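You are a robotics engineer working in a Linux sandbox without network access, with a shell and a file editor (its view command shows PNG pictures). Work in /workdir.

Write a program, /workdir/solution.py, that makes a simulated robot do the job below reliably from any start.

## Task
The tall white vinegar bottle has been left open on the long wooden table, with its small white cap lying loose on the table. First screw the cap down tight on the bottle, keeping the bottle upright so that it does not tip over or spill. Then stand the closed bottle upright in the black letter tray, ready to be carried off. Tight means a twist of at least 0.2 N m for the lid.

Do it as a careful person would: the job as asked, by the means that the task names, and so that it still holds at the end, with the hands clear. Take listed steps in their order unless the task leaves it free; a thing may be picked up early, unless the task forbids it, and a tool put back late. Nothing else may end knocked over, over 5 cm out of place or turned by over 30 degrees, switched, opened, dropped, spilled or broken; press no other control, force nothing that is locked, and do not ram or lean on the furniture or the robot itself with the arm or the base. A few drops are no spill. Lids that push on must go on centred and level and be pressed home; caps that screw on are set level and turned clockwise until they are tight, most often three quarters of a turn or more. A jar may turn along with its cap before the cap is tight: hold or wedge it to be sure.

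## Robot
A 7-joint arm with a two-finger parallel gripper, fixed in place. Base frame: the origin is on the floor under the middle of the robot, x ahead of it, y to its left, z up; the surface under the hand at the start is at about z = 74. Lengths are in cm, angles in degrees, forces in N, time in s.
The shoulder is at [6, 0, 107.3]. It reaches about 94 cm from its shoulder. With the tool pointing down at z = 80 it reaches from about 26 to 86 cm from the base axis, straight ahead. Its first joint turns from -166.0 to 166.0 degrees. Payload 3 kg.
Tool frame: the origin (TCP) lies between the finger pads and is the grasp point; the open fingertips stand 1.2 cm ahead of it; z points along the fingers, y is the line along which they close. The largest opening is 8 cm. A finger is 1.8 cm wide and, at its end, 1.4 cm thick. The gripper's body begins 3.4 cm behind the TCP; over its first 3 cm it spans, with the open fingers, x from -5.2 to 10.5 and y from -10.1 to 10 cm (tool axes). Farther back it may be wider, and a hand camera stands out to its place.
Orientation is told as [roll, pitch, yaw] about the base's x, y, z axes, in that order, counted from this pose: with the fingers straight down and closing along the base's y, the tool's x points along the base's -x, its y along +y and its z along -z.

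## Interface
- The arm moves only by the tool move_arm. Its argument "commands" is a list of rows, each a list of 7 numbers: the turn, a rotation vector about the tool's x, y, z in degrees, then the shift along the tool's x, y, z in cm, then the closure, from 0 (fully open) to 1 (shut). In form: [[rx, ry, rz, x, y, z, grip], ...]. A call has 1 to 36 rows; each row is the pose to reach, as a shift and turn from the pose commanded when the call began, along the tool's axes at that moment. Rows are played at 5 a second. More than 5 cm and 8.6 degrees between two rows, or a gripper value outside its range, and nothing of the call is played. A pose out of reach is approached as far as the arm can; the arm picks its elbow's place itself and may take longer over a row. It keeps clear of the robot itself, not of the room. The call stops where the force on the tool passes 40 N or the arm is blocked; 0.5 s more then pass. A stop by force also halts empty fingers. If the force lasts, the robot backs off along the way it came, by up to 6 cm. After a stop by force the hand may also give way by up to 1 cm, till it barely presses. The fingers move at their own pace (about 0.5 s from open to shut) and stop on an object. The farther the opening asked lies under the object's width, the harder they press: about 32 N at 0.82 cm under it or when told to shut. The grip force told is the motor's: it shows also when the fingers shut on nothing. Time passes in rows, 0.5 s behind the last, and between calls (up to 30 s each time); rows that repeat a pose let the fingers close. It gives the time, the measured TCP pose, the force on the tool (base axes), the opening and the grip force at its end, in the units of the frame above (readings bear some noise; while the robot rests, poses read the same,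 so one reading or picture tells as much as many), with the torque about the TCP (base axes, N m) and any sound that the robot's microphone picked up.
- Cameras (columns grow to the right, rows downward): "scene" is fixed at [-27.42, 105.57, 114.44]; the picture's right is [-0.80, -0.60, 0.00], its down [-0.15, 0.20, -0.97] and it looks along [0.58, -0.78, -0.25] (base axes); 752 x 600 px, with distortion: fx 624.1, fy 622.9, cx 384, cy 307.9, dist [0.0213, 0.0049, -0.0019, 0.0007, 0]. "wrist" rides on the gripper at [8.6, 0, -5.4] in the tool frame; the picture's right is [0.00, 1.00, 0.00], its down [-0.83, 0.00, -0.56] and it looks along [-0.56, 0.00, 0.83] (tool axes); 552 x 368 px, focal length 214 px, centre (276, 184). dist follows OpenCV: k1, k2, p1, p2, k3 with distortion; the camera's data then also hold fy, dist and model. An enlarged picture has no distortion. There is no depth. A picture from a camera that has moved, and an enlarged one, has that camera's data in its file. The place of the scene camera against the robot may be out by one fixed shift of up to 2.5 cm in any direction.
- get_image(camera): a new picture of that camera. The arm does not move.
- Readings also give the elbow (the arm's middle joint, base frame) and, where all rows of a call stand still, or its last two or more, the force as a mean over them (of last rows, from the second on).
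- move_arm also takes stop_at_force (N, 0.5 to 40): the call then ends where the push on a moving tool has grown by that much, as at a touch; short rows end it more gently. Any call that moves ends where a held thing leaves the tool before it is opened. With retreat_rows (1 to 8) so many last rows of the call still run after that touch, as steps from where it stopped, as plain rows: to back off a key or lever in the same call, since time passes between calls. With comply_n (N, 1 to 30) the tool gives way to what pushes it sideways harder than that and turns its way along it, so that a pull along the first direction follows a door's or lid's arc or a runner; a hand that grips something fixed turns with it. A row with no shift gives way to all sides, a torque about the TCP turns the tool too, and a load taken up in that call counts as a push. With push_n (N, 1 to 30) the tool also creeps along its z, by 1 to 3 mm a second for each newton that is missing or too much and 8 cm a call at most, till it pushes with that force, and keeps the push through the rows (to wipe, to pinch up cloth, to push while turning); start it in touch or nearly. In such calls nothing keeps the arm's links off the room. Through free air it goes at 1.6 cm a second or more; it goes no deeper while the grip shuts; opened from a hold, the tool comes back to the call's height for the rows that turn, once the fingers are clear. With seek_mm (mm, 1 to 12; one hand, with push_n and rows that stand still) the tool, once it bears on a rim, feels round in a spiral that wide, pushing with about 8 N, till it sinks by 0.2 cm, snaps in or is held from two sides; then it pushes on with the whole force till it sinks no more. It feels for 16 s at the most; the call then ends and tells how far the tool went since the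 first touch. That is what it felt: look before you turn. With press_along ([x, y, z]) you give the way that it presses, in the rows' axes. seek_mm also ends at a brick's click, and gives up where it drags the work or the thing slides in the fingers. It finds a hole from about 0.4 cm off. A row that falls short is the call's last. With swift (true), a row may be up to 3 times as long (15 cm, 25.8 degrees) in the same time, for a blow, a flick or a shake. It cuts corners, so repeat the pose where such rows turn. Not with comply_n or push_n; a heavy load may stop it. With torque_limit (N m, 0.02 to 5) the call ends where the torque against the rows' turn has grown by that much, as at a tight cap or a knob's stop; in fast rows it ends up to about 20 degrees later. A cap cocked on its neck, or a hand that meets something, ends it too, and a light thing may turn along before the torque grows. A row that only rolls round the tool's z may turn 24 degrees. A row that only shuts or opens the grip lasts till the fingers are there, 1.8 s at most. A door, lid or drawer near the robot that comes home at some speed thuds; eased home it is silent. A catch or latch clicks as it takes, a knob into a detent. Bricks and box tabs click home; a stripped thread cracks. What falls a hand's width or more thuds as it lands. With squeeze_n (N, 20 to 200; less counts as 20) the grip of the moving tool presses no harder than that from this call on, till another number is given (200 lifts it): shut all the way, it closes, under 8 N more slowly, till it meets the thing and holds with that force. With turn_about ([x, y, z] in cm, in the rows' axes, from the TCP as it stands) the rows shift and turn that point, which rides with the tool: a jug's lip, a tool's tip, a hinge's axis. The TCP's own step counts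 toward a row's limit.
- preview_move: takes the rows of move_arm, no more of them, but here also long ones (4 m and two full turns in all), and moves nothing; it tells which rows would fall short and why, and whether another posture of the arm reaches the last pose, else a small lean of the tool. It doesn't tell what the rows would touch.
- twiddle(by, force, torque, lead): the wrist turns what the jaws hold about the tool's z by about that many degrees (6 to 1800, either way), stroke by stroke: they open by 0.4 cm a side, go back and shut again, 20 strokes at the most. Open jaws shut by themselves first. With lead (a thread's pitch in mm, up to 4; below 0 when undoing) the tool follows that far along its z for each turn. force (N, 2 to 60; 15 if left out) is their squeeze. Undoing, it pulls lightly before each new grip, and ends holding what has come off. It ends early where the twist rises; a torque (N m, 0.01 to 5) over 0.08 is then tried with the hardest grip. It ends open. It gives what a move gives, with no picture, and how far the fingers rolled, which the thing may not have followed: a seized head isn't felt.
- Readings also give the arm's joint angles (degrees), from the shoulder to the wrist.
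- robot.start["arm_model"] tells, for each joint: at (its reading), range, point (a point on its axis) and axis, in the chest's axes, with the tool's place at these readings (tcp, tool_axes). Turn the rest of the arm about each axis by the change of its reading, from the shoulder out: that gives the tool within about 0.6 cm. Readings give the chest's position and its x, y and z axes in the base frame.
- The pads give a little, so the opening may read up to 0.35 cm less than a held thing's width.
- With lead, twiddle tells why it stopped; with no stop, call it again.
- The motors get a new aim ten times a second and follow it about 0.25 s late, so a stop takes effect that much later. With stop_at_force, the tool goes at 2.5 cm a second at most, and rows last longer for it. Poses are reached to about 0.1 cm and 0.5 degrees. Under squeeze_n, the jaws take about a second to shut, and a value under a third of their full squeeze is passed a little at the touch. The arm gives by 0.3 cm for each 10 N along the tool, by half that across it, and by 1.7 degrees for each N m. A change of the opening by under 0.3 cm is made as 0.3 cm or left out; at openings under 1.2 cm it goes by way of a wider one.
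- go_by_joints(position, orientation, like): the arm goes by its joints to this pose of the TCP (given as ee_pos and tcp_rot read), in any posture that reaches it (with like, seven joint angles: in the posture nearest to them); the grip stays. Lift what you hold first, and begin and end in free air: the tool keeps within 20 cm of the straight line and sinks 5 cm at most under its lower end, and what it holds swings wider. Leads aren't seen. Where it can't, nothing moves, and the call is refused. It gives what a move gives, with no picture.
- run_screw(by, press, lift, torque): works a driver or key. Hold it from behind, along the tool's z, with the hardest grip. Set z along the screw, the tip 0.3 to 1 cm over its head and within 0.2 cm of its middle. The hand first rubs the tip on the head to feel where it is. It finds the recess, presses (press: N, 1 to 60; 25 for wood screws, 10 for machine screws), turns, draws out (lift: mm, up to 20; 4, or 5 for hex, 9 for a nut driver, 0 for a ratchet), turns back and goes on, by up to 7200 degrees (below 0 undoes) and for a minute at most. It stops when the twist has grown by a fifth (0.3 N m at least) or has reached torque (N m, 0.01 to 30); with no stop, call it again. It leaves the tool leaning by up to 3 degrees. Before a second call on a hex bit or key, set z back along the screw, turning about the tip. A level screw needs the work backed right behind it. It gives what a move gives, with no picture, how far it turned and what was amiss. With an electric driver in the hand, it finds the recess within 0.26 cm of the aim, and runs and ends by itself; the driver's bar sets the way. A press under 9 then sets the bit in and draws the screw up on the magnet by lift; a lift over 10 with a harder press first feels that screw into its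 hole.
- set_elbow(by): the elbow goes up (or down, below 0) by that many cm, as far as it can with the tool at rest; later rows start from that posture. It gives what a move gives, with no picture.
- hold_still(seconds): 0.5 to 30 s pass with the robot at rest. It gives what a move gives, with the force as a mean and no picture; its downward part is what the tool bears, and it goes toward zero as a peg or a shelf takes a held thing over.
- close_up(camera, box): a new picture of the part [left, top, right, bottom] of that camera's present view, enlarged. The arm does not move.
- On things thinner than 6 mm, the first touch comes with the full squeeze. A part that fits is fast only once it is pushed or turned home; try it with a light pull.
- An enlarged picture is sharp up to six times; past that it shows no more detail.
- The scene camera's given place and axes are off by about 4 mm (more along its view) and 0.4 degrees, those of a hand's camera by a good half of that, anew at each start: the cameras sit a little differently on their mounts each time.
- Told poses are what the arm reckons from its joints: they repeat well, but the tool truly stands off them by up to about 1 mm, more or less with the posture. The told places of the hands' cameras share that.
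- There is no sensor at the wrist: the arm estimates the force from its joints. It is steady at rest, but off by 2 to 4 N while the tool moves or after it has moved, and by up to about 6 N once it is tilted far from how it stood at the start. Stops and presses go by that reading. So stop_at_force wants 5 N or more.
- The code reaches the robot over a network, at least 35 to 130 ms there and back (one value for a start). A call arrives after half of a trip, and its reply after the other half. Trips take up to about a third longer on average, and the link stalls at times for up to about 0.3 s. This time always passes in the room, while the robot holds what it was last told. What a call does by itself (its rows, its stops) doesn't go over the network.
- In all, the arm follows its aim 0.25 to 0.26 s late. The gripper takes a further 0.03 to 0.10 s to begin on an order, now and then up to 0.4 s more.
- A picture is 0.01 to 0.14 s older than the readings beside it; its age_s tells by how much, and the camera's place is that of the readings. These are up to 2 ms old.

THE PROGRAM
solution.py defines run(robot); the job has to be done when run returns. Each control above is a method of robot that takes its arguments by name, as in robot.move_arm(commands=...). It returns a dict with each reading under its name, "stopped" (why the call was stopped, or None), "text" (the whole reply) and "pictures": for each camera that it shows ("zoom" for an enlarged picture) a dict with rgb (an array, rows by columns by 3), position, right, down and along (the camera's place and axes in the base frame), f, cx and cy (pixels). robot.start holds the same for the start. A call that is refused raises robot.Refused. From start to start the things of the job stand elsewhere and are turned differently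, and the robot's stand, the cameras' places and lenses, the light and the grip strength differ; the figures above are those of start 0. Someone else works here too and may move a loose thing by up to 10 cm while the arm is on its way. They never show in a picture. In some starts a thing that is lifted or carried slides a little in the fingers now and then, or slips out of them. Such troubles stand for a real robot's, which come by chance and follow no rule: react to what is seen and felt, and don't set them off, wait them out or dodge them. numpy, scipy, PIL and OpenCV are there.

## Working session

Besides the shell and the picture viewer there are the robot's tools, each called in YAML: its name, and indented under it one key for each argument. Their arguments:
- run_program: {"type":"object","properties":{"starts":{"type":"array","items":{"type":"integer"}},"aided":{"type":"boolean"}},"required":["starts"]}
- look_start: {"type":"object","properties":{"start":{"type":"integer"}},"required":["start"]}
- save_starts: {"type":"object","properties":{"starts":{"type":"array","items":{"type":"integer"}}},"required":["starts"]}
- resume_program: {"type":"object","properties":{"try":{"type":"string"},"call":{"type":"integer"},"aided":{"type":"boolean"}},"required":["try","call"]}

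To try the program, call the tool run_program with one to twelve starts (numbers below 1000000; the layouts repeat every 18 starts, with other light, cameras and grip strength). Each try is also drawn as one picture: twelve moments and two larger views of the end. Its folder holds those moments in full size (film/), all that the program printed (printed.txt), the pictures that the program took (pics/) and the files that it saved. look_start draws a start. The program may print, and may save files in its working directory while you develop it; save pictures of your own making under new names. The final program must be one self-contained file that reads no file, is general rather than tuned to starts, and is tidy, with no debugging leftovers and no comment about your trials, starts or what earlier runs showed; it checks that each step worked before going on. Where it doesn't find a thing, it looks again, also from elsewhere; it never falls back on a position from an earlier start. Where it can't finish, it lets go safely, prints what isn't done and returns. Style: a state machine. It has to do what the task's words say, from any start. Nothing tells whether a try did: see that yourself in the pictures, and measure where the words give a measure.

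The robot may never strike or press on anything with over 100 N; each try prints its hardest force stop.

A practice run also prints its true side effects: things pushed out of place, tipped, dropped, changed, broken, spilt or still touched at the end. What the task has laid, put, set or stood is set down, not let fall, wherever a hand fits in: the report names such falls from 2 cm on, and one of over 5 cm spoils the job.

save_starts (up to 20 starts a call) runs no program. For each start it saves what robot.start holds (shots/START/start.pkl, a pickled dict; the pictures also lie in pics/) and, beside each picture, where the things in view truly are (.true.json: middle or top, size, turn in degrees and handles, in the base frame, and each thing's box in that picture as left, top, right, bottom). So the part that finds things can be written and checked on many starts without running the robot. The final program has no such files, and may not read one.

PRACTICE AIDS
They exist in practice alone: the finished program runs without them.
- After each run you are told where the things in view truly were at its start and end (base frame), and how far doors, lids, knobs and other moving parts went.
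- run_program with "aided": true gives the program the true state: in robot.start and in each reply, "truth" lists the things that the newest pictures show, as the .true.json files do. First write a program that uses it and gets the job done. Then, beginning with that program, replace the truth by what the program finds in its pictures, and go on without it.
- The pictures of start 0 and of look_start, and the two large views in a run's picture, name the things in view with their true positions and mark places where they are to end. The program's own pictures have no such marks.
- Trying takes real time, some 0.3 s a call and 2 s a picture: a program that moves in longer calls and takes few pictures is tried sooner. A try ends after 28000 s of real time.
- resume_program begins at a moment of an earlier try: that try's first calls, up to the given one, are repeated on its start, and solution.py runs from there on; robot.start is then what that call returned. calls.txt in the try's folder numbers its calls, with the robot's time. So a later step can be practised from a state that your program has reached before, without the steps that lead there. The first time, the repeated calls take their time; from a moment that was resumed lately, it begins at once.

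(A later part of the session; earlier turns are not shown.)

```bash
cd /workdir/runs; grep RES 006_start0/printed.txt | cut -c1-150; cat ../dev/e9.py | cut -c1-200 | head -40
```

```text
RES push [ 0.    0.   -0.02] [ 0.7  1.8 28.5]
RES 6 M 0.01 back -0.08 diff 0.09 [-0.2, 1.9, 29.4] [12.34 34.17 99.34] [-0.7, -0.2, 164.4] yaw -58.0 rel -43.0 [12.3, 34.2, 86.7] [12.3, 34.2, 98.9] 
RES 6 M 0.03 back -0.06 diff 0.09 [1.2, 2.7, 30.6] [12.36 34.18 99.31] [-0.9, -0.3, 158.8] yaw -58.0 rel -48.0 [12.3, 34.2, 86.7] [12.3, 34.2, 98.9] 0
RES 6 M -0.02 back -0.09 diff 0.07 [1.2, -0.7, 30.1] [12.36 34.18 99.28] [-0.7, -0.2, 153.5] yaw -58.0 rel -53.0 [12.3, 34.2, 86.6] [12.3, 34.2, 98.9]
RES 6 M 0.04 back 0.05 diff -0.01 [1.7, 0.1, 30.8] [12.36 34.18 99.26] [-0.7, -0.3, 148.0] yaw -58.0 rel -59.0 [12.3, 34.2, 86.6] [12.3, 34.2, 98.9] 0
RES 6 M -0.05 back -0.08 diff 0.03 [2.4, -1.8, 30.1] [12.33 34.16 99.26] [-0.8, -0.3, 142.9] yaw -58.0 rel -64.0 [12.3, 34.2, 86.6] [12.3, 34.2, 98.9]
RES 6 M 0.03 back -0.02 diff 0.05 [2.0, -2.4, 29.9] [12.32 34.16 99.22] [-0.8, -0.5, 137.4] yaw -58.0 rel -69.0 [12.3, 34.2, 86.6] [12.3, 34.2, 98.9] 
RES 6 M 0.02 back -0.03 diff 0.05 [2.2, -1.3, 29.3] [12.34 34.15 99.17] [-0.4, -0.6, 132.0] yaw -58.0 rel -75.0 [12.3, 34.2, 86.6] [12.3, 34.2, 98.9] 
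RES 6 M 0.1 back 0.01 diff 0.09 [2.1, -0.9, 29.9] [12.34 34.15 99.16] [-0.4, -0.6, 126.6] yaw -58.0 rel -80.0 [12.3, 34.2, 86.6] [12.3, 34.2, 98.9] 0
RES 6 M 0.08 back -0.04 diff 0.12 [1.2, -0.4, 29.9] [12.33 34.15 99.15] [-0.4, -0.6, 121.1] yaw -58.0 rel -85.0 [12.3, 34.2, 86.6] [12.3, 34.2, 98.9] 
RES 6 M 0.08 back -0.14 diff 0.22 [0.8, -2.8, 29.2] [12.33 34.15 99.15] [-0.3, -0.6, 115.7] yaw -58.0 rel -91.0 [12.3, 34.2, 86.6] [12.3, 34.2, 98.9] 
RES 6 M 0.15 back -0.01 diff 0.16 [-1.1, -3.7, 30.2] [12.32 34.14 99.13] [-0.1, -0.6, 110.4] yaw -58.0 rel -96.0 [12.3, 34.2, 86.6] [12.3, 34.2, 98.9]
RES 6 M 0.29 back 0.08 diff 0.21 [-0.1, -2.9, 27.2] [12.32 34.14 99.13] [-0.1, -0.6, 105.1] yaw -58.0 rel -101.0 [12.3, 34.2, 86.6] [12.3, 34.2, 98.9]
RES 6 M 0.36 back 0.06 diff 0.30 [-1.1, -2.6, 29.1] [12.31 34.13 99.12] [-0.1, -0.5, 99.8] yaw -58.0 rel -106.0 [12.3, 34.2, 86.6] [12.3, 34.2, 98.9] 
RES 6 M 0.17 back 0.02 diff 0.15 [1.5, -2.9, 31.5] [12.34 34.15 99.12] [-0.1, -0.5, 94.3] yaw -63.0 rel -106.0 [12.3, 34.2, 86.7] [12.3, 34.2, 98.9] 0
RES 6 M 0.21 back -0.17 diff 0.38 [-1.8, -3.4, 29.6] [12.31 34.13 99.12] [-0.1, -0.7, 88.6] yaw -69.0 rel -105.0 [12.3, 34.2, 86.6] [12.3, 34.2, 98.9]
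RES 6 M 0.34 back 0.09 diff 0.25 [-0.4, -4.0, 30.8] [12.32 34.15 99.12] [-0.1, -0.8, 83.3] yaw -74.0 rel -105.0 [12.3, 34.2, 86.6] [12.3, 34.2, 98.9] 
RES 6 M 0.17 back -0.05 diff 0.22 [-0.3, -2.4, 31.0] [12.29 34.13 99.12] [0.0, -0.7, 78.1] yaw -79.0 rel -105.0 [12.3, 34.2, 86.7] [12.3, 34.2, 98.9] 
RES 6 M 0.19 back 0.04 diff 0.15 [2.6, -1.4, 29.8] [12.34 34.12 99.13] [0.1, -0.7, 72.5] yaw -83.0 rel -107.0 [12.4, 34.2, 86.6] [12.4, 34.2, 98.9] 0
RES 6 M 0.1 back -0.14 diff 0.24 [-1.7, -2.2, 30.3] [12.29 34.15 99.13] [0.1, -0.8, 67.1] yaw -89.0 rel -106.0 [12.3, 34.2, 86.7] [12.3, 34.2, 98.9] 0
RES 6 M 0.12 back -0.04 diff 0.16 [1.3, 0.7, 27.2] [12.34 34.12 99.13] [0.1, -0.8, 61.7] yaw -94.0 rel -106.0 [12.4, 34.2, 86.6] [12.4, 34.2, 98.9] 0
RES 30 M 0.12 back 0.0 diff 0.12 [2.4, -1.5, 30.5] [12.38 34.05 99.12] [0.2, -0.4, 32.4] yaw -120.0 rel -109.0 [12.4, 34.1, 86.6] [12.4, 34.1, 98.9] 0
RES 30 M 0.19 back -0.02 diff 0.21 [0.9, -1.8, 28.6] [12.37 34.06 99.11] [0.2, 0.0, 3.2] yaw -144.0 rel -114.0 [12.4, 34.1, 86.6] [12.4, 34.1, 98.8] 0
RES 30 M 0.33 back 0.08 diff 0.25 [2.3, -1.3, 31.3] [12.34 34.03 99.11] [0.1, 0.1, -26.4] yaw -173.0 rel -114.0 [12.4, 34.0, 86.6] [12.4, 34.0, 98.8] 
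RES 30 M 0.2 back 0.09 diff 0.11 [0.3, 1.3, 28.1] [12.36 34.04 99.11] [0.1, 0.3, -55.7] yaw 158.0 rel -114.0 [12.4, 34.0, 86.6] [12.4, 34.0, 98.8] 0
RES 30 M 0.13 back 0.03 diff 0.10 [1.7, -3.1, 31.7] [12.36 34.03 99.11] [0.0, 0.4, -73.3] yaw 141.0 rel -115.0 [12.4, 34.0, 86.6] [12.4, 34.0, 98.8] 0
RES push [-0.01 -0.04  0.  ] [ 0.1  1.5 27.1]
RES 30 M 0.31 back 0.31 diff 0.00 [-2.9, -0.1, 30.1] [12.28 33.8  99.37] [-0.4, -0.2, 140.9] yaw 114.0 rel -115.0 [12.3, 33.8, 86.6] [12.3, 33.8, 98.8
RES 30 M 0.37 back 0.37 diff 0.00 [1.4, -2.2, 32.1] [12.29 33.87 99.32] [-1.0, -0.4, 110.8] yaw 85.0 rel -115.0 [12.3, 33.9, 86.6] [12.3, 33.9, 98.8] 
RES 30 M 0.1 back 0.1 diff 0.00 [1.3, -1.3, 30.5] [12.33 33.79 99.31] [-1.0, -0.6, 80.2] yaw 55.0 rel -114.0 [12.3, 33.8, 86.6] [12.3, 33.8, 98.8] 0
RES 30 M 0.11 back 0.11 diff 0.00 [0.5, -1.7, 27.7] [12.27 33.82 98.87] [0.0, -0.8, 50.9] yaw 33.0 rel -115.0 [12.2, 33.8, 86.6] [12.2, 33.8, 98.8] 0
RES 30 M 0.31 back 0.31 diff 0.00 [2.4, -2.2, 29.9] [12.32 33.75 98.81] [-0.2, -0.6, 20.9] yaw 3.0 rel -114.0 [12.3, 33.7, 86.6] [12.3, 33.7, 98.8] 0
RES 30 M 0.22 back 0.22 diff 0.00 [1.5, -1.1, 27.7] [12.38 33.69 98.79] [-0.2, -0.5, -9.2] yaw -27.0 rel -114.0 [12.3, 33.7, 86.6] [12.3, 33.7, 98.8] 
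RES 30 M 0.11 back 0.11 diff 0.00 [1.7, -5.1, 32.5] [12.26 33.59 98.8 ] [-0.3, -0.2, -39.5] yaw -57.0 rel -114.0 [12.2, 33.6, 86.7] [12.2, 33.6, 98.8]
RES 30 M 0.1 back 0.1 diff 0.00 [1.0, -3.0, 30.2] [12.31 33.69 98.81] [-0.2, 0.0, -69.6] yaw -87.0 rel -114.0 [12.3, 33.8, 86.6] [12.3, 33.8, 98.8] 0
RES push [ 0.    0.   -0.01] [-1.8 -1.2 28.2]
RES 30 M 0.2 back 0.2 diff 0.00 [-2.6, -1.5, 30.8] [13.51 32.21 99.36] [-0.3, -0.2, 140.7] yaw 18.0 rel -114.0 [13.5, 32.2, 86.6] [13.5, 32.2, 98.8] 0
RES 30 M 0.07 back 0.07 diff 0.00 [1.0, -1.9, 27.4] [13.55 32.14 99.19] [-0.4, -0.3, 110.3] yaw -8.0 rel -114.0 [13.6, 32.1, 86.6] [13.6, 32.1, 98.8] 
RES 30 M 0.34 back 0.34 diff 0.00 [0.6, -2.1, 32.0] [13.5  32.23 99.14] [-0.1, -0.4, 80.6] yaw -36.0 rel -115.0 [13.5, 32.2, 86.6] [13.5, 32.2, 98.8] 
RES 30 M 0.12 back 0.12 diff 0.00 [0.0, 0.2, 30.9] [13.55 32.2  99.14] [0.1, -0.4, 50.7] yaw -66.0 rel -114.0 [13.5, 32.2, 86.6] [13.5, 32.2, 98.8] 0
RES 30 M 0.28 back 0.28 diff 0.00 [1.0, -2.3, 29.5] [13.52 32.18 99.14] [0.2, -0.3, 20.6] yaw -96.0 rel -114.0 [13.5, 32.2, 86.6] [13.5, 32.2, 98.8] 0
RES 30 M 0.19 back 0.19 diff 0.00 [0.9, -3.4, 28.3] [13.55 32.1  99.12] [0.2, -0.1, -9.7] yaw -126.0 rel -114.0 [13.5, 32.1, 86.6] [13.5, 32.1, 98.8] 
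RES 30 M 0.23 back 0.23 diff 0.00 [-0.3, -2.4, 30.9] [13.51 32.11 99.12] [0.2, -0.1, -39.3] yaw -155.0 rel -115.0 [13.5, 32.1, 86.6] [13.5, 32.1, 98.8
RES 30 M 0.24 back 0.24 diff 0.00 [1.6, -2.1, 28.8] [13.51 32.07 99.12] [0.2, 0.2, -69.6] yaw 174.0 rel -114.0 [13.5, 32.1, 86.6] [13.5, 32.1, 98.8] 0
def run(robot):
    a = A(robot); a.grip = 0.3
    g = 1 - 2.0 / 8
    def seat(yaw):
        a.goto([*a.p[:2], 102], None, grip=g)
        a.goto(None, down(60)); a.goto(None, down(yaw))
        a.rel(); b = a.truth['lid']['centre']
        a.goto([b[0], b[1], 101.6], down(yaw), grip=g, hold=3)
        a.goto([b[0], b[1], 100.95], down(yaw), step=0.3)
    def press(P):
        u = a.p[:2] - [6, 0]; u = np.append(u / np.linalg.norm(u), 0)
        d = a.R.T @ (-0.3 * P / 30 * u)
        a.rows([[0, 0, 0, d[0] * k / 4, d[1] * k / 4, 0.25 * k * P / 30, g] for k in range(1, 5)], tag='pre')
        a.rows([[0, 0, 0, 0, 0, 0, g]] * 4, push_n=min(P, 30), tag='push')
        return d
    def unpress(d, P):
        u = a.p[:2] - [6, 0]; u = np.append(u / np.linalg.norm(u), 0)
        d = a.R.T @ (0.3 * P / 30 * u)
        a.rows([[0, 0, 0, d[0] * k / 4, d[1] * k / 4, -0.33 * k * P / 30, g] for k in range(1, 5)], tag='unload')
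    for P in (10, 15, 20, 25, 30):
        seat(170); d = press(P); ms = []; fs = []; rs = []
        for i in range(12):
            a.rows([[0, 0, 5 * k, 0, 0, 0, g] for k in range(1, 5)], push_n=P)
            ms.append(a.last['moment'][2]); fs.append(a.last['force'][2])
            if i % 3 == 2: print('RES    ', a.last['tcp_rot'], a.rel())
        print('RES P', P, 'Mz', ms, 'mean', np.mean(ms).round(3), 'Fz', np.mean(fs).round(1))
        unpress(d, P)
    seat(170); d = press(30)
    for tl in (0.15, 0.2, 0.25, 0.3, 0.35, 0.4, 0.45, 0.5):
        y0 = a.last['tcp_rot'][2]
        a.rows([[0, 0, -0.6, 0, 0, 0, g]] * 4, push_n=30); m0 = a.last['moment'][2]
        r = a.rows([[0, 0, 2 * k, 0, 0, 0, g] for k in range(1, 13)], push_n=30, torque_limit=tl)
        print('RES tl', tl, 'm0', m0, 'turned', round(y0 - a.last['tcp_rot'][2], 1), a.last['moment'][2], a.last['force'][2], r['stopped'], a.rel())
    a.rows([[0, 0, 0, 0, 0, 0, g]] * 4, push_n=30)
    for i in range(4):
        d = a.R.T @ np.array([-0.35, 0.2, 0])
        a.rows([[0, 0, 0, d[0] * k / 2, d[1] * k / 2, 0, g] for k in range(1, 3)], push_n=30)
        print('RES slide', a.p, a.last['force'], a.last['moment'], a.rel())
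    for i in range(4):
        d = -a.R.T @ np.array([-0.35, 0.2, 0])
```

```bash
cd /workdir/runs; for r in 008_start10 009_start10 010_start10 011_start0 012_start10; do echo == $r; grep -h RES $r/printed.txt $r/log.txt 2>/dev/null | cut -c1-210 | head -42; done
```

```text
== 008_start10
RES yaw 166.0 rel 149.0 [43.3, 19.6, 86.6] [50.2, 24.7, 74.8] 0 0
RES yaw 165.0 rel 150.0 [43.4, 19.5, 87.0] [50.2, 24.7, 74.8] 0 0
RES yaw 165.0 rel 150.0 [27.0, 36.1, 87.5] [50.2, 24.7, 74.8] 0 0
RES yaw 165.0 rel 150.0 [27.0, 36.1, 86.7] [50.2, 24.7, 74.8] 0 0
RES yaw 165.0 rel 150.0 [27.0, 36.1, 86.6] [50.2, 24.7, 74.8] 0 0
RES yaw 165.0 rel 150.0 [27.0, 36.1, 86.6] [50.2, 24.7, 74.8] 0 0
RES yaw 165.0 rel -10.0 [27.0, 36.1, 86.6] [26.9, 36.1, 100.8] 0 1
RES yaw 165.0 rel -10.0 [27.0, 36.1, 86.6] [27.0, 36.1, 100.5] 0 0
RES yaw 165.0 rel -10.0 [27.0, 36.1, 86.7] [27.0, 36.1, 99.1] 0 0
RES [27.11, 36.18, 99.78] [-0.12, 0.42, 0.12] yaw 165.0 rel -70.0 [27.0, 36.2, 86.7] [27.0, 36.2, 99.1] 0 0
RES [27.06, 36.17, 99.71] [-0.04, 0.37, 0.19] yaw 165.0 rel -130.0 [27.0, 36.2, 86.7] [27.1, 36.2, 99.0] 0 0
RES [27.01, 36.12, 99.65] [0.18, 0.4, -0.05] yaw 165.0 rel 170.0 [27.0, 36.2, 86.7] [27.1, 36.2, 99.0] 0 0
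RES [27.06, 36.21, 99.56] [-0.07, 0.33, 0.08] yaw 164.0 rel 111.0 [27.1, 36.2, 86.7] [27.1, 36.2, 98.9] 0 0
RES yaw 164.0 rel 111.0 [27.0, 36.2, 86.6] [27.0, 36.2, 98.9] 0 0
== 009_start10
RES dz+0.3 P30 p0 [26.97 36.2  99.98] push [-0.01 -0.01 -0.2 ] 3.44 24.4 rel 109.0
RES    [26.98 36.12 99.7 ] [-0.6, -0.2, 140.7] [1.7, 0.1, 26.9] 0.01 3.44 yaw 157.0 rel 87.0 [27.0, 36.1, 86.6] [27.0, 36.1, 98.9] 0 0
RES    [26.95 36.25 99.63] [-1.1, -0.7, 110.8] [1.3, -0.1, 30.4] 0.24 3.46 yaw 134.0 rel 81.0 [27.0, 36.2, 86.6] [27.0, 36.2, 98.8] 0 0
RES    [27.   36.1  99.32] [0.0, -0.6, 80.3] [2.3, 1.2, 23.9] 0.07 3.49 yaw 107.0 rel 80.0 [27.0, 36.0, 86.6] [27.0, 36.0, 98.8] 0 0
RES    [26.94 36.16 99.13] [0.1, -0.9, 50.5] [1.3, 1.0, 28.1] 0.32 3.51 yaw 79.0 rel 80.0 [26.9, 36.1, 86.6] [26.9, 36.1, 98.8] 0 0
RES    [26.95 36.2  99.13] [0.1, -0.4, 20.4] [-0.2, 1.4, 29.4] 0.23 3.51 yaw 50.0 rel 79.0 [26.9, 36.2, 86.6] [26.9, 36.2, 98.8] 0 0
RES   unloaded [26.97 36.24 99.15] [-0.3, -1.4, 7.2]
RES loosen p0 [26.93 36.22 99.84] push [-0.02 -0.02 -0.02] 3.49 23.9 rel 80.0
RES    [26.89 36.01 99.15] [0.1, -0.2, -10.7] [0.6, -2.8, 20.6] -0.09 3.51 yaw 70.0 rel 80.0 [26.8, 36.0, 86.6] [26.8, 36.0, 98.8] 0 0
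RES    [26.93 36.13 99.13] [0.0, -0.2, 19.3] [0.5, -0.1, 25.4] -0.3 3.51 yaw 99.0 rel 80.0 [26.9, 36.1, 86.6] [26.9, 36.1, 98.8] 0 0
RES    [26.93 36.15 99.13] [0.0, -0.2, 49.5] [1.5, 0.3, 23.1] -0.21 3.49 yaw 128.0 rel 81.0 [26.9, 36.1, 86.6] [26.9, 36.1, 98.8] 0 0
RES    [26.83 36.18 99.16] [-0.2, -0.4, 79.4] [-0.8, 4.5, 24.3] -0.18 3.49 yaw 157.0 rel 82.0 [26.8, 36.2, 86.6] [26.8, 36.2, 98.8] 0 0
RES    [26.9  36.11 99.13] [-0.1, 0.0, 109.4] [1.3, -0.8, 25.2] -0.3 3.49 yaw -174.0 rel 83.0 [26.9, 36.1, 86.6] [26.9, 36.1, 98.8] 0 0
RES   unloaded [26.92 36.15 99.14] [1.5, -0.5, 5.0]
RES dz-0.1 P20 p0 [26.95 36.1  99.68] push [0. 0. 0.] 3.46 24.1 rel 82.0
RES    [26.95 36.05 99.58] [-0.4, -0.2, 140.4] [3.4, -0.3, 18.2] 0.12 3.49 yaw 158.0 rel 82.0 [26.9, 36.1, 86.6] [26.9, 36.1, 98.8] 0 0
RES    [26.97 36.04 99.4 ] [-0.2, -0.2, 110.4] [1.1, -0.6, 19.0] 0.16 3.44 yaw 131.0 rel 82.0 [26.9, 36.1, 86.6] [26.9, 36.1, 98.8] 0 0
RES    [27.02 36.08 99.39] [-0.3, -0.3, 80.5] [2.8, -0.7, 22.0] 0.28 3.44 yaw 102.0 rel 81.0 [27.0, 36.1, 86.6] [27.0, 36.1, 98.8] 0 0
RES    [26.95 36.07 99.27] [-0.1, -0.5, 50.4] [3.6, -0.2, 17.7] 0.03 3.46 yaw 72.0 rel 82.0 [27.0, 36.1, 86.6] [27.0, 36.1, 98.8] 0 0
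RES    [26.94 36.09 99.14] [0.1, -0.2, 20.3] [3.2, 0.5, 19.6] 0.08 3.46 yaw 42.0 rel 82.0 [27.0, 36.1, 86.6] [27.0, 36.1, 98.8] 0 0
RES   unloaded [26.94 36.1  99.15] [1.7, -0.7, 5.6]
RES loosen p0 [27.   36.06 99.88] push [ 0.   -0.01 -0.22] 3.49 23.6 rel 82.0
RES    [26.97 36.01 99.36] [0.7, -0.4, -10.1] [3.5, 1.5, 20.9] -0.05 3.46 yaw 65.0 rel 81.0 [26.8, 36.0, 86.6] [26.8, 36.0, 98.8] 0 0
RES    [26.97 36.   99.13] [0.0, -0.4, 19.8] [2.4, -1.4, 27.0] -0.1 3.46 yaw 91.0 rel 82.0 [26.8, 35.9, 86.6] [26.8, 35.9, 98.8] 0 0
RES    [26.96 36.03 99.13] [-0.1, -0.4, 49.7] [-0.9, 0.4, 23.7] -0.16 3.46 yaw 120.0 rel 83.0 [26.9, 35.9, 86.6] [26.9, 35.9, 98.8] 0 0
RES    [26.97 36.04 99.13] [-0.2, -0.4, 79.7] [0.3, -1.1, 25.7] -0.25 3.46 yaw 149.0 rel 84.0 [26.9, 35.9, 86.6] [26.9, 35.9, 98.8] 0 0
RES    [26.97 36.   99.13] [-0.2, -0.3, 109.6] [2.2, 1.0, 23.9] 0.0 3.46 yaw 179.0 rel 83.0 [27.0, 35.9, 86.6] [27.0, 35.9, 98.9] 0 0
RES   unloaded [27.02 36.08 99.16] [0.5, -0.8, 8.0]
RES dz+0.6 P30 p0 [ 27.02  35.91 100.23] push [ 0.    0.01 -0.17] 3.49 24.5 rel 84.0
RES    [27.   36.03 99.91] [-1.4, 0.0, 140.3] [-0.5, 2.8, 27.3] 0.07 3.46 yaw 157.0 rel 80.0 [27.0, 36.0, 86.6] [27.0, 36.0, 98.8] 0 0
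RES    [27.07 35.99 99.58] [-0.8, -0.4, 110.3] [3.6, 3.6, 26.9] 0.05 3.46 yaw 132.0 rel 80.0 [27.1, 35.9, 86.7] [27.1, 35.9, 98.8] 0 0
RES    [26.99 35.92 99.14] [-0.2, -0.8, 80.7] [-2.6, 2.2, 28.2] 0.16 3.49 yaw 107.0 rel 80.0 [27.0, 35.8, 86.6] [27.0, 35.8, 98.8] 0 0
RES    [27.03 35.9  99.14] [0.0, -0.9, 50.4] [1.6, -1.8, 30.8] 0.33 3.49 yaw 77.0 rel 80.0 [26.9, 35.8, 86.6] [26.9, 35.8, 98.8] 0 0
RES    [27.06 35.89 99.14] [0.1, -0.6, 20.5] [0.6, -1.0, 29.6] 0.42 3.49 yaw 47.0 rel 80.0 [26.9, 35.9, 86.6] [26.9, 35.9, 98.8] 0 0
RES   unloaded [27.07 35.93 99.15] [0.4, -0.7, 5.5]
RES loosen p0 [26.89 35.91 99.88] push [-0.01 -0.03 -0.24] 3.53 23.7 rel 81.0
RES    [26.91 35.96 99.29] [0.5, -0.5, -10.1] [1.0, 2.6, 23.7] -0.02 3.51 yaw 71.0 rel 80.0 [26.9, 36.0, 86.6] [26.9, 36.0, 98.8] 0 0
RES    [26.85 35.88 99.15] [0.1, -0.3, 19.6] [2.1, 3.2, 22.4] -0.23 3.49 yaw 97.0 rel 80.0 [26.8, 35.9, 86.6] [26.8, 35.9, 98.8] 0 0
RES    [26.87 35.89 99.15] [0.0, -0.4, 49.3] [0.3, 0.7, 21.9] -0.16 3.49 yaw 126.0 rel 81.0 [26.8, 35.9, 86.6] [26.8, 35.9, 98.8] 0 0
RES    [26.84 35.92 99.15] [-0.1, -0.7, 79.4] [0.7, 0.3, 25.0] -0.41 3.49 yaw 155.0 rel 81.0 [26.8, 35.9, 86.6] [26.8, 35.9, 98.8] 0 0
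RES    [26.88 35.86 99.15] [-0.1, -0.2, 109.5] [-0.5, -2.0, 26.4] -0.33 3.46 yaw -176.0 rel 82.0 [26.9, 35.9, 86.6] [26.9, 35.9, 98.8] 0 0
RES   unloaded [26.9  35.88 99.16] [-0.1, -0.7, 7.0]
== 010_start10
RES     [0.0, 0.1, 110.3] yaw 147.0 rel 97.0 [26.6, 36.4, 86.7] [26.6, 36.4, 98.9] 0 0
RES     [0.4, 0.1, 50.6] yaw 124.0 rel 97.0 [26.3, 37.4, 86.7] [26.4, 37.4, 98.9] 1 1
RES     [0.3, 0.4, -9.5] yaw 120.0 rel 96.0 [26.8, 38.1, 86.8] [27.3, 38.6, 99.0] 4 4
RES     [0.2, 0.1, -69.8] yaw 120.0 rel 96.0 [27.3, 37.9, 86.9] [28.5, 38.3, 99.0] 6 6
RES P 10 Mz [0.0, -0.05, -0.04, -0.05, 0.09, 0.02, 0.0, 0.13, 0.01, 0.04, 0.01, -0.07] mean 0.007 Fz 10.1
RES     [-0.6, -0.1, 110.3] yaw 96.0 rel 93.0 [25.6, 38.1, 86.6] [25.6, 38.1, 98.9] 0 0
RES     [0.2, -0.6, 50.0] yaw 70.0 rel 92.0 [26.0, 38.9, 86.7] [26.0, 38.9, 98.9] 0 0
RES     [1.1, -0.6, -9.9] yaw 30.0 rel 91.0 [27.7, 39.1, 86.7] [27.7, 39.0, 98.9] 0 1
RES     [1.3, 0.3, -70.1] yaw -16.0 rel 92.0 [28.9, 37.4, 86.7] [28.5, 37.2, 98.9] 2 2
RES P 15 Mz [0.09, -0.13, -0.05, 0.23, 0.09, -0.06, 0.03, -0.02, 0.08, 0.11, -0.02, 0.1] mean 0.038 Fz 15.0
RES     [-0.2, -0.5, 110.0] yaw -41.0 rel 88.0 [28.9, 37.9, 86.7] [28.9, 37.9, 98.9] 0 0
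RES     [0.3, -0.7, 50.1] yaw -69.0 rel 86.0 [29.2, 38.6, 86.7] [29.2, 38.6, 98.9] 0 0
RES     [1.6, -0.4, -10.0] yaw -104.0 rel 86.0 [30.5, 38.9, 86.7] [30.5, 38.9, 98.9] 0 0
RES     [1.2, 0.3, -69.9] yaw -145.0 rel 86.0 [31.4, 37.3, 86.7] [31.4, 37.3, 98.9] 0 0
RES P 20 Mz [0.14, 0.0, -0.08, 0.0, 0.04, 0.02, -0.04, -0.1, 0.06, 0.01, 0.07, 0.2] mean 0.027 Fz 19.3
RES     [-0.5, -0.2, 110.7] yaw -175.0 rel 80.0 [31.3, 37.7, 86.6] [31.3, 37.7, 98.8] 0 0
RES     [-0.2, -0.9, 50.3] yaw 136.0 rel 80.0 [31.8, 37.9, 86.6] [31.8, 37.9, 98.8] 0 0
RES     [0.4, -0.7, -9.7] yaw 84.0 rel 80.0 [32.0, 37.3, 86.6] [32.0, 37.3, 98.8] 0 0
RES     [0.6, 0.0, -69.4] yaw 49.0 rel 80.0 [31.7, 37.3, 86.6] [31.7, 37.3, 98.8] 0 0
RES P 25 Mz [0.08, 0.11, 0.1, 0.14, 0.19, 0.14, 0.28, 0.09, 0.18, 0.08, 0.36, 0.2] mean 0.162 Fz 24.6
RES     [-0.5, 0.0, 110.4] yaw -3.0 rel 80.0 [31.7, 37.4, 86.6] [31.7, 37.4, 98.8] 0 0
RES     [-0.1, -0.4, 50.6] yaw -54.0 rel 80.0 [31.9, 37.5, 86.6] [31.9, 37.5, 98.8] 0 0
RES     [0.2, -0.4, -9.7] yaw -107.0 rel 80.0 [32.0, 37.3, 86.6] [32.0, 37.3, 98.8] 0 0
RES     [0.6, 0.3, -69.4] yaw -158.0 rel 80.0 [32.0, 37.2, 86.6] [32.0, 37.2, 98.8] 0 0
RES P 30 Mz [0.3, 0.08, 0.32, 0.25, 0.14, 0.07, 0.14, 0.07, 0.31, 0.44, 0.28, 0.07] mean 0.206 Fz 29.9
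RES tl 0.15 m0 -0.21 turned 0.0 -0.03 4.4 stopped in row 2: the torque grew by the amount asked; the commanded pose is now the measured one yaw -159.0 rel 80.0 [32.0, 37.2, 86.7] [32.0, 37.3, 98.9] 0 0
RES tl 0.2 m0 0.03 turned 4.8 0.36 3.9 stopped in row 4: the torque grew by the amount asked; the commanded pose is now the measured one yaw -164.0 rel 80.0 [31.9, 37.5, 86.7] [31.9, 37.5, 98.9] 0 0
RES tl 0.25 m0 0.34 turned 22.9 0.13 30.5 None yaw -174.0 rel 80.0 [31.8, 37.8, 86.6] [31.8, 37.8, 98.8] 0 0
RES tl 0.3 m0 0.01 turned 2.2 0.09 4.7 stopped in row 3: the torque grew by the amount asked; the commanded pose is now the measured one yaw -177.0 rel 80.0 [31.7, 37.9, 86.6] [31.7, 37.9, 98.8] 0 0
RES tl 0.35 m0 0.0 turned 22.8 0.2 29.8 None yaw 174.0 rel 80.0 [31.6, 38.3, 86.6] [31.6, 38.3, 98.8] 0 0
RES tl 0.4 m0 0.03 turned 23.4 0.15 30.6 None yaw 165.0 rel 80.0 [31.5, 38.7, 86.6] [31.5, 38.7, 98.8] 0 0
RES tl 0.45 m0 -0.02 turned 23.6 0.16 29.9 None yaw 154.0 rel 80.0 [31.6, 39.2, 86.7] [31.6, 39.2, 98.8] 0 0
RES tl 0.5 m0 0.0 turned 23.3 -0.08 30.4 None yaw 141.0 rel 80.0 [32.0, 39.8, 86.7] [32.0, 39.8, 98.8] 0 0
RES slide [ 32.16  38.   100.82] [4.3, 1.3, 29.2] [0.21, 0.37, -0.07] yaw 141.0 rel 80.0 [32.0, 39.8, 86.7] [32.0, 39.7, 98.8] 0 0
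RES slide [ 31.85  38.15 100.88] [4.7, -0.9, 30.8] [-0.03, 0.41, -0.05] yaw 141.0 rel 80.0 [31.8, 39.8, 86.7] [31.7, 39.9, 98.9] 1 1
RES slide [ 31.41  38.32 100.91] [5.2, -0.7, 27.5] [0.05, 0.45, -0.07] yaw 141.0 rel 80.0 [31.6, 39.9, 86.7] [31.2, 40.1, 98.9] 2 2
RES slide [ 31.06  38.6  100.93] [4.1, -1.4, 30.8] [0.06, 0.53, 0.0] yaw 141.0 rel 80.0 [31.4, 40.0, 86.8] [30.9, 40.3, 99.0] 3 3
RES slide [ 31.42  38.43 100.9 ] [2.8, -1.1, 29.1] [0.02, 0.46, -0.05] yaw 141.0 rel 80.0 [31.6, 40.0, 86.7] [31.3, 40.1, 98.9] 2 2
RES slide [ 31.79  38.23 100.88] [2.5, -0.2, 28.5] [-0.09, 0.43, -0.07] yaw 141.0 rel 80.0 [31.8, 39.9, 86.7] [31.6, 40.0, 98.9] 1 1
RES slide [ 32.13  38.06 100.85] [3.1, -0.5, 29.4] [-0.09, 0.44, -0.06] yaw 141.0 rel 80.0 [32.0, 39.8, 86.7] [32.0, 39.8, 98.9] 0 0
RES slide [ 32.23  37.99 100.83] [-4.2, 2.3, 30.9] [-0.11, 0.46, -0.04] yaw 141.0 rel 80.0 [32.0, 39.8, 86.6] [32.0, 39.8, 98.8] 0 0
== 011_start0
RES held [12.26 33.54 98.82] 3.49 [0.3, -2.0, 1.4] yaw -87.0 rel -115.0 [12.3, 33.7, 86.7] [12.2, 33.6, 98.9] 0 0
RES open [12.28 33.55 98.84] 5.58 [0.4, -2.4, 1.7] yaw -87.0 rel -115.0 [11.8, 33.5, 86.8] [11.3, 33.3, 99.0] 3 3
RES turn0 [12.26 33.52 98.91] 5.58 [-1.8, -0.4, -3.0] yaw -55.0 rel -115.0 [11.2, 33.1, 86.7] [11.5, 32.8, 98.9] 2 2
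RES turn1 [12.2  33.55 99.13] 5.62 [-1.0, -2.1, 0.5] yaw -36.0 rel -115.0 [11.1, 32.5, 86.7] [11.1, 32.6, 98.9] 0 0
RES turn2 [12.2  33.56 99.28] 5.62 [0.5, -3.2, -0.8] yaw -36.0 rel -115.0 [11.1, 32.5, 86.6] [11.1, 32.5, 98.8] 0 0
RES turn3 [12.25 33.53 99.43] 5.62 [0.5, -2.8, 0.9] yaw -36.0 rel -115.0 [11.1, 32.5, 86.6] [11.1, 32.5, 98.8] 0 0
== 012_start10
RES ledge 10 p0 [26.96 36.2  99.17] push [0. 0. 0.] [1.4, 1.4, 7.3] None
RES    [26.99 36.2  99.15] [-0.2, -0.1, 140.3] [0.1, -4.0, 11.4] -0.07 3.46 None yaw 147.0 rel 98.0 [27.0, 36.2, 86.7] [27.0, 36.2, 98.9] 0 0
RES    [26.96 36.28 99.16] [-0.1, -0.2, 110.2] [1.4, 0.7, 7.6] -0.07 3.46 None yaw 117.0 rel 98.0 [27.0, 36.2, 86.7] [27.0, 36.2, 98.9] 0 0
RES    [27.   36.29 99.15] [-0.1, -0.2, 80.1] [-0.2, -0.6, 10.4] 0.01 3.46 None yaw 87.0 rel 97.0 [27.0, 36.2, 86.6] [27.0, 36.2, 98.9] 0 0
RES   unloaded [27.   36.29 99.15] [-0.2, 1.2, 2.7]
RES   open [27.   36.29 99.15] [-0.6, 0.2, 0.6] yaw 87.0 rel 97.0 [27.0, 36.2, 86.6] [27.0, 36.2, 98.9] 0 0
RES ledge 15 p0 [27.01 36.24 99.23] push [0. 0. 0.] [0.5, -1.8, 13.3] None
RES    [27.   36.23 99.15] [-0.3, 0.0, 140.2] [-0.2, -1.1, 15.5] 0.27 3.51 None yaw 61.0 rel 95.0 [27.0, 36.2, 86.6] [27.0, 36.2, 98.9] 0 0
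RES    [27.02 36.23 99.15] [-0.3, -0.2, 110.5] [-0.2, -0.8, 16.2] 0.11 3.51 None yaw 33.0 rel 93.0 [27.0, 36.2, 86.6] [27.0, 36.2, 98.9] 0 0
RES    [27.09 36.23 99.16] [-0.1, -0.4, 80.1] [1.4, 1.0, 13.3] 0.06 3.51 None yaw 3.0 rel 93.0 [27.1, 36.2, 86.6] [27.1, 36.2, 98.9] 0 0
RES   unloaded [27.09 36.27 99.16] [0.4, -1.3, 3.5]
RES   open [27.09 36.26 99.16] [1.1, -0.4, -0.9] yaw 3.0 rel 93.0 [27.1, 36.2, 86.6] [27.1, 36.2, 98.9] 0 0
RES ledge 20 p0 [27.11 36.27 99.22] push [-0.02 -0.02  0.  ] [4.0, 2.2, 14.7] None
RES    [27.07 36.23 99.16] [-0.4, -0.1, 140.4] [2.5, 2.0, 19.7] 0.05 3.49 None yaw -22.0 rel 89.0 [27.0, 36.2, 86.6] [27.0, 36.2, 98.9] 0 0
RES    [27.05 36.18 99.16] [-0.2, -0.3, 110.5] [-0.1, -1.7, 20.9] 0.26 3.49 None yaw -52.0 rel 89.0 [27.0, 36.2, 86.6] [27.0, 36.2, 98.9] 0 0
RES    [27.09 36.2  99.16] [-0.1, -0.4, 80.6] [0.9, 0.5, 19.4] 0.13 3.49 None yaw -81.0 rel 88.0 [27.1, 36.2, 86.6] [27.1, 36.2, 98.9] 0 0
RES   unloaded [27.1  36.22 99.16] [0.8, 0.8, 2.7]
RES   open [27.09 36.22 99.07] [2.0, 1.1, 0.7] yaw -82.0 rel 89.0 [27.1, 36.2, 86.6] [27.1, 36.2, 98.9] 0 0
RES ledge 23 p0 [27.12 36.26 99.31] push [-0.04 -0.03  0.  ] [4.0, 2.3, 18.9] None
RES    [27.04 36.17 99.17] [-0.2, 0.1, 140.4] [2.7, -1.5, 23.4] 0.18 3.51 None yaw -107.0 rel 87.0 [27.0, 36.2, 86.6] [27.0, 36.2, 98.9] 0 0
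RES    [27.04 36.22 99.14] [-0.2, -0.1, 110.8] [-1.9, -0.1, 23.2] 0.09 3.51 None yaw -133.0 rel 84.0 [27.0, 36.2, 86.6] [27.0, 36.2, 98.9] 0 0
RES    [27.06 36.27 99.14] [-0.2, -0.4, 80.6] [2.0, 2.8, 24.8] 0.0 3.49 None yaw -161.0 rel 82.0 [27.1, 36.3, 86.6] [27.1, 36.3, 98.8] 0 0
RES   unloaded [27.08 36.3  99.15] [1.9, -0.2, 4.8]
RES   open [27.07 36.28 99.15] [2.7, 1.0, -0.5] yaw -162.0 rel 83.0 [27.1, 36.3, 86.6] [27.1, 36.3, 98.9] 0 0
RES ledge 26 p0 [27.14 36.34 99.28] push [-0.01 -0.01 -0.01] [3.5, 2.5, 20.5] None
RES    [27.16 36.39 98.8 ] [-1.1, 0.2, 140.7] [2.9, -0.7, 25.5] 0.28 3.55 None yaw 177.0 rel 82.0 [27.1, 36.4, 86.6] [27.1, 36.4, 98.8] 0 0
RES   unloaded [27.15 36.4  98.81] [1.8, 1.8, 4.0]
RES   open [27.15 36.44 98.84] [1.9, -0.5, 5.4] yaw 176.0 rel 82.0 [27.5, 36.8, 86.8] [27.8, 37.2, 99.0] 2 3
RES ledge 30 p0 [27.16 36.4  99.22] push [-0.01 -0.01 -0.02] [3.5, 2.8, 22.8] None
RES    [27.18 36.43 99.07] [-1.7, 0.0, 140.4] [3.5, 1.6, 28.6] 0.2 3.53 None yaw 152.0 rel 80.0 [27.2, 36.4, 86.6] [27.2, 36.4, 98.8] 0 0
RES    [27.2  36.36 99.1 ] [-1.5, -0.5, 110.7] [2.7, 1.2, 29.6] 0.31 3.53 None yaw 124.0 rel 80.0 [27.3, 36.3, 86.6] [27.3, 36.3, 98.8] 0 0
RES    [27.23 36.37 99.11] [-1.3, -0.7, 80.2] [5.0, 2.2, 31.3] 0.09 3.51 None yaw 96.0 rel 80.0 [27.2, 36.2, 86.6] [27.2, 36.2, 98.8] 0 0
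RES   unloaded [27.22 36.37 99.12] [2.6, -1.5, 4.5]
RES   open [27.23 36.36 99.12] [1.7, 0.1, 0.1] yaw 96.0 rel 80.0 [27.2, 36.2, 86.6] [27.2, 36.2, 98.8] 0 0
RES pos 34 p0 [27.21 36.21 99.27] push [ 0.    0.   -0.05] [2.7, 1.0, 28.6] None
RES    [27.11 36.14 99.09] [-1.4, -0.1, 140.5] [-1.9, 2.9, 26.2] 0.01 3.51 None yaw 68.0 rel 80.0 [27.1, 36.1, 86.7] [27.1, 36.1, 98.8] 0 0
RES    [27.14 36.11 99.1 ] [-1.1, -0.2, 111.1] [1.3, 0.4, 27.3] 0.26 3.51 None yaw 39.0 rel 80.0 [27.1, 36.1, 86.6] [27.1, 36.1, 98.8] 0 0
RES    [27.15 36.1  99.11] [-0.8, -0.5, 80.7] [1.6, -0.8, 26.5] 0.09 3.51 None yaw 9.0 rel 80.0 [27.1, 36.0, 86.6] [27.1, 36.0, 98.8] 0 0
RES    [27.15 36.1  99.12] [-0.6, -0.6, 50.8] [1.9, 2.3, 26.3] 0.2 3.51 None yaw -21.0 rel 80.0 [27.1, 36.0, 86.6] [27.1, 36.0, 98.8] 0 0
RES    [27.16 36.02 99.12] [-0.4, -0.6, 20.8] [4.6, -1.0, 28.9] -0.12 3.51 None yaw -50.0 rel 80.0 [27.1, 36.0, 86.6] [27.1, 36.0, 98.8] 0 0
RES   unloaded [27.19 36.1  99.13] [2.3, -1.5, 5.0]
RES   open [27.17 36.07 99.12] [2.2, 0.8, -0.2] yaw -50.0 rel 80.0 [27.1, 36.0, 86.6] [27.1, 36.0, 98.8] 0 0
```

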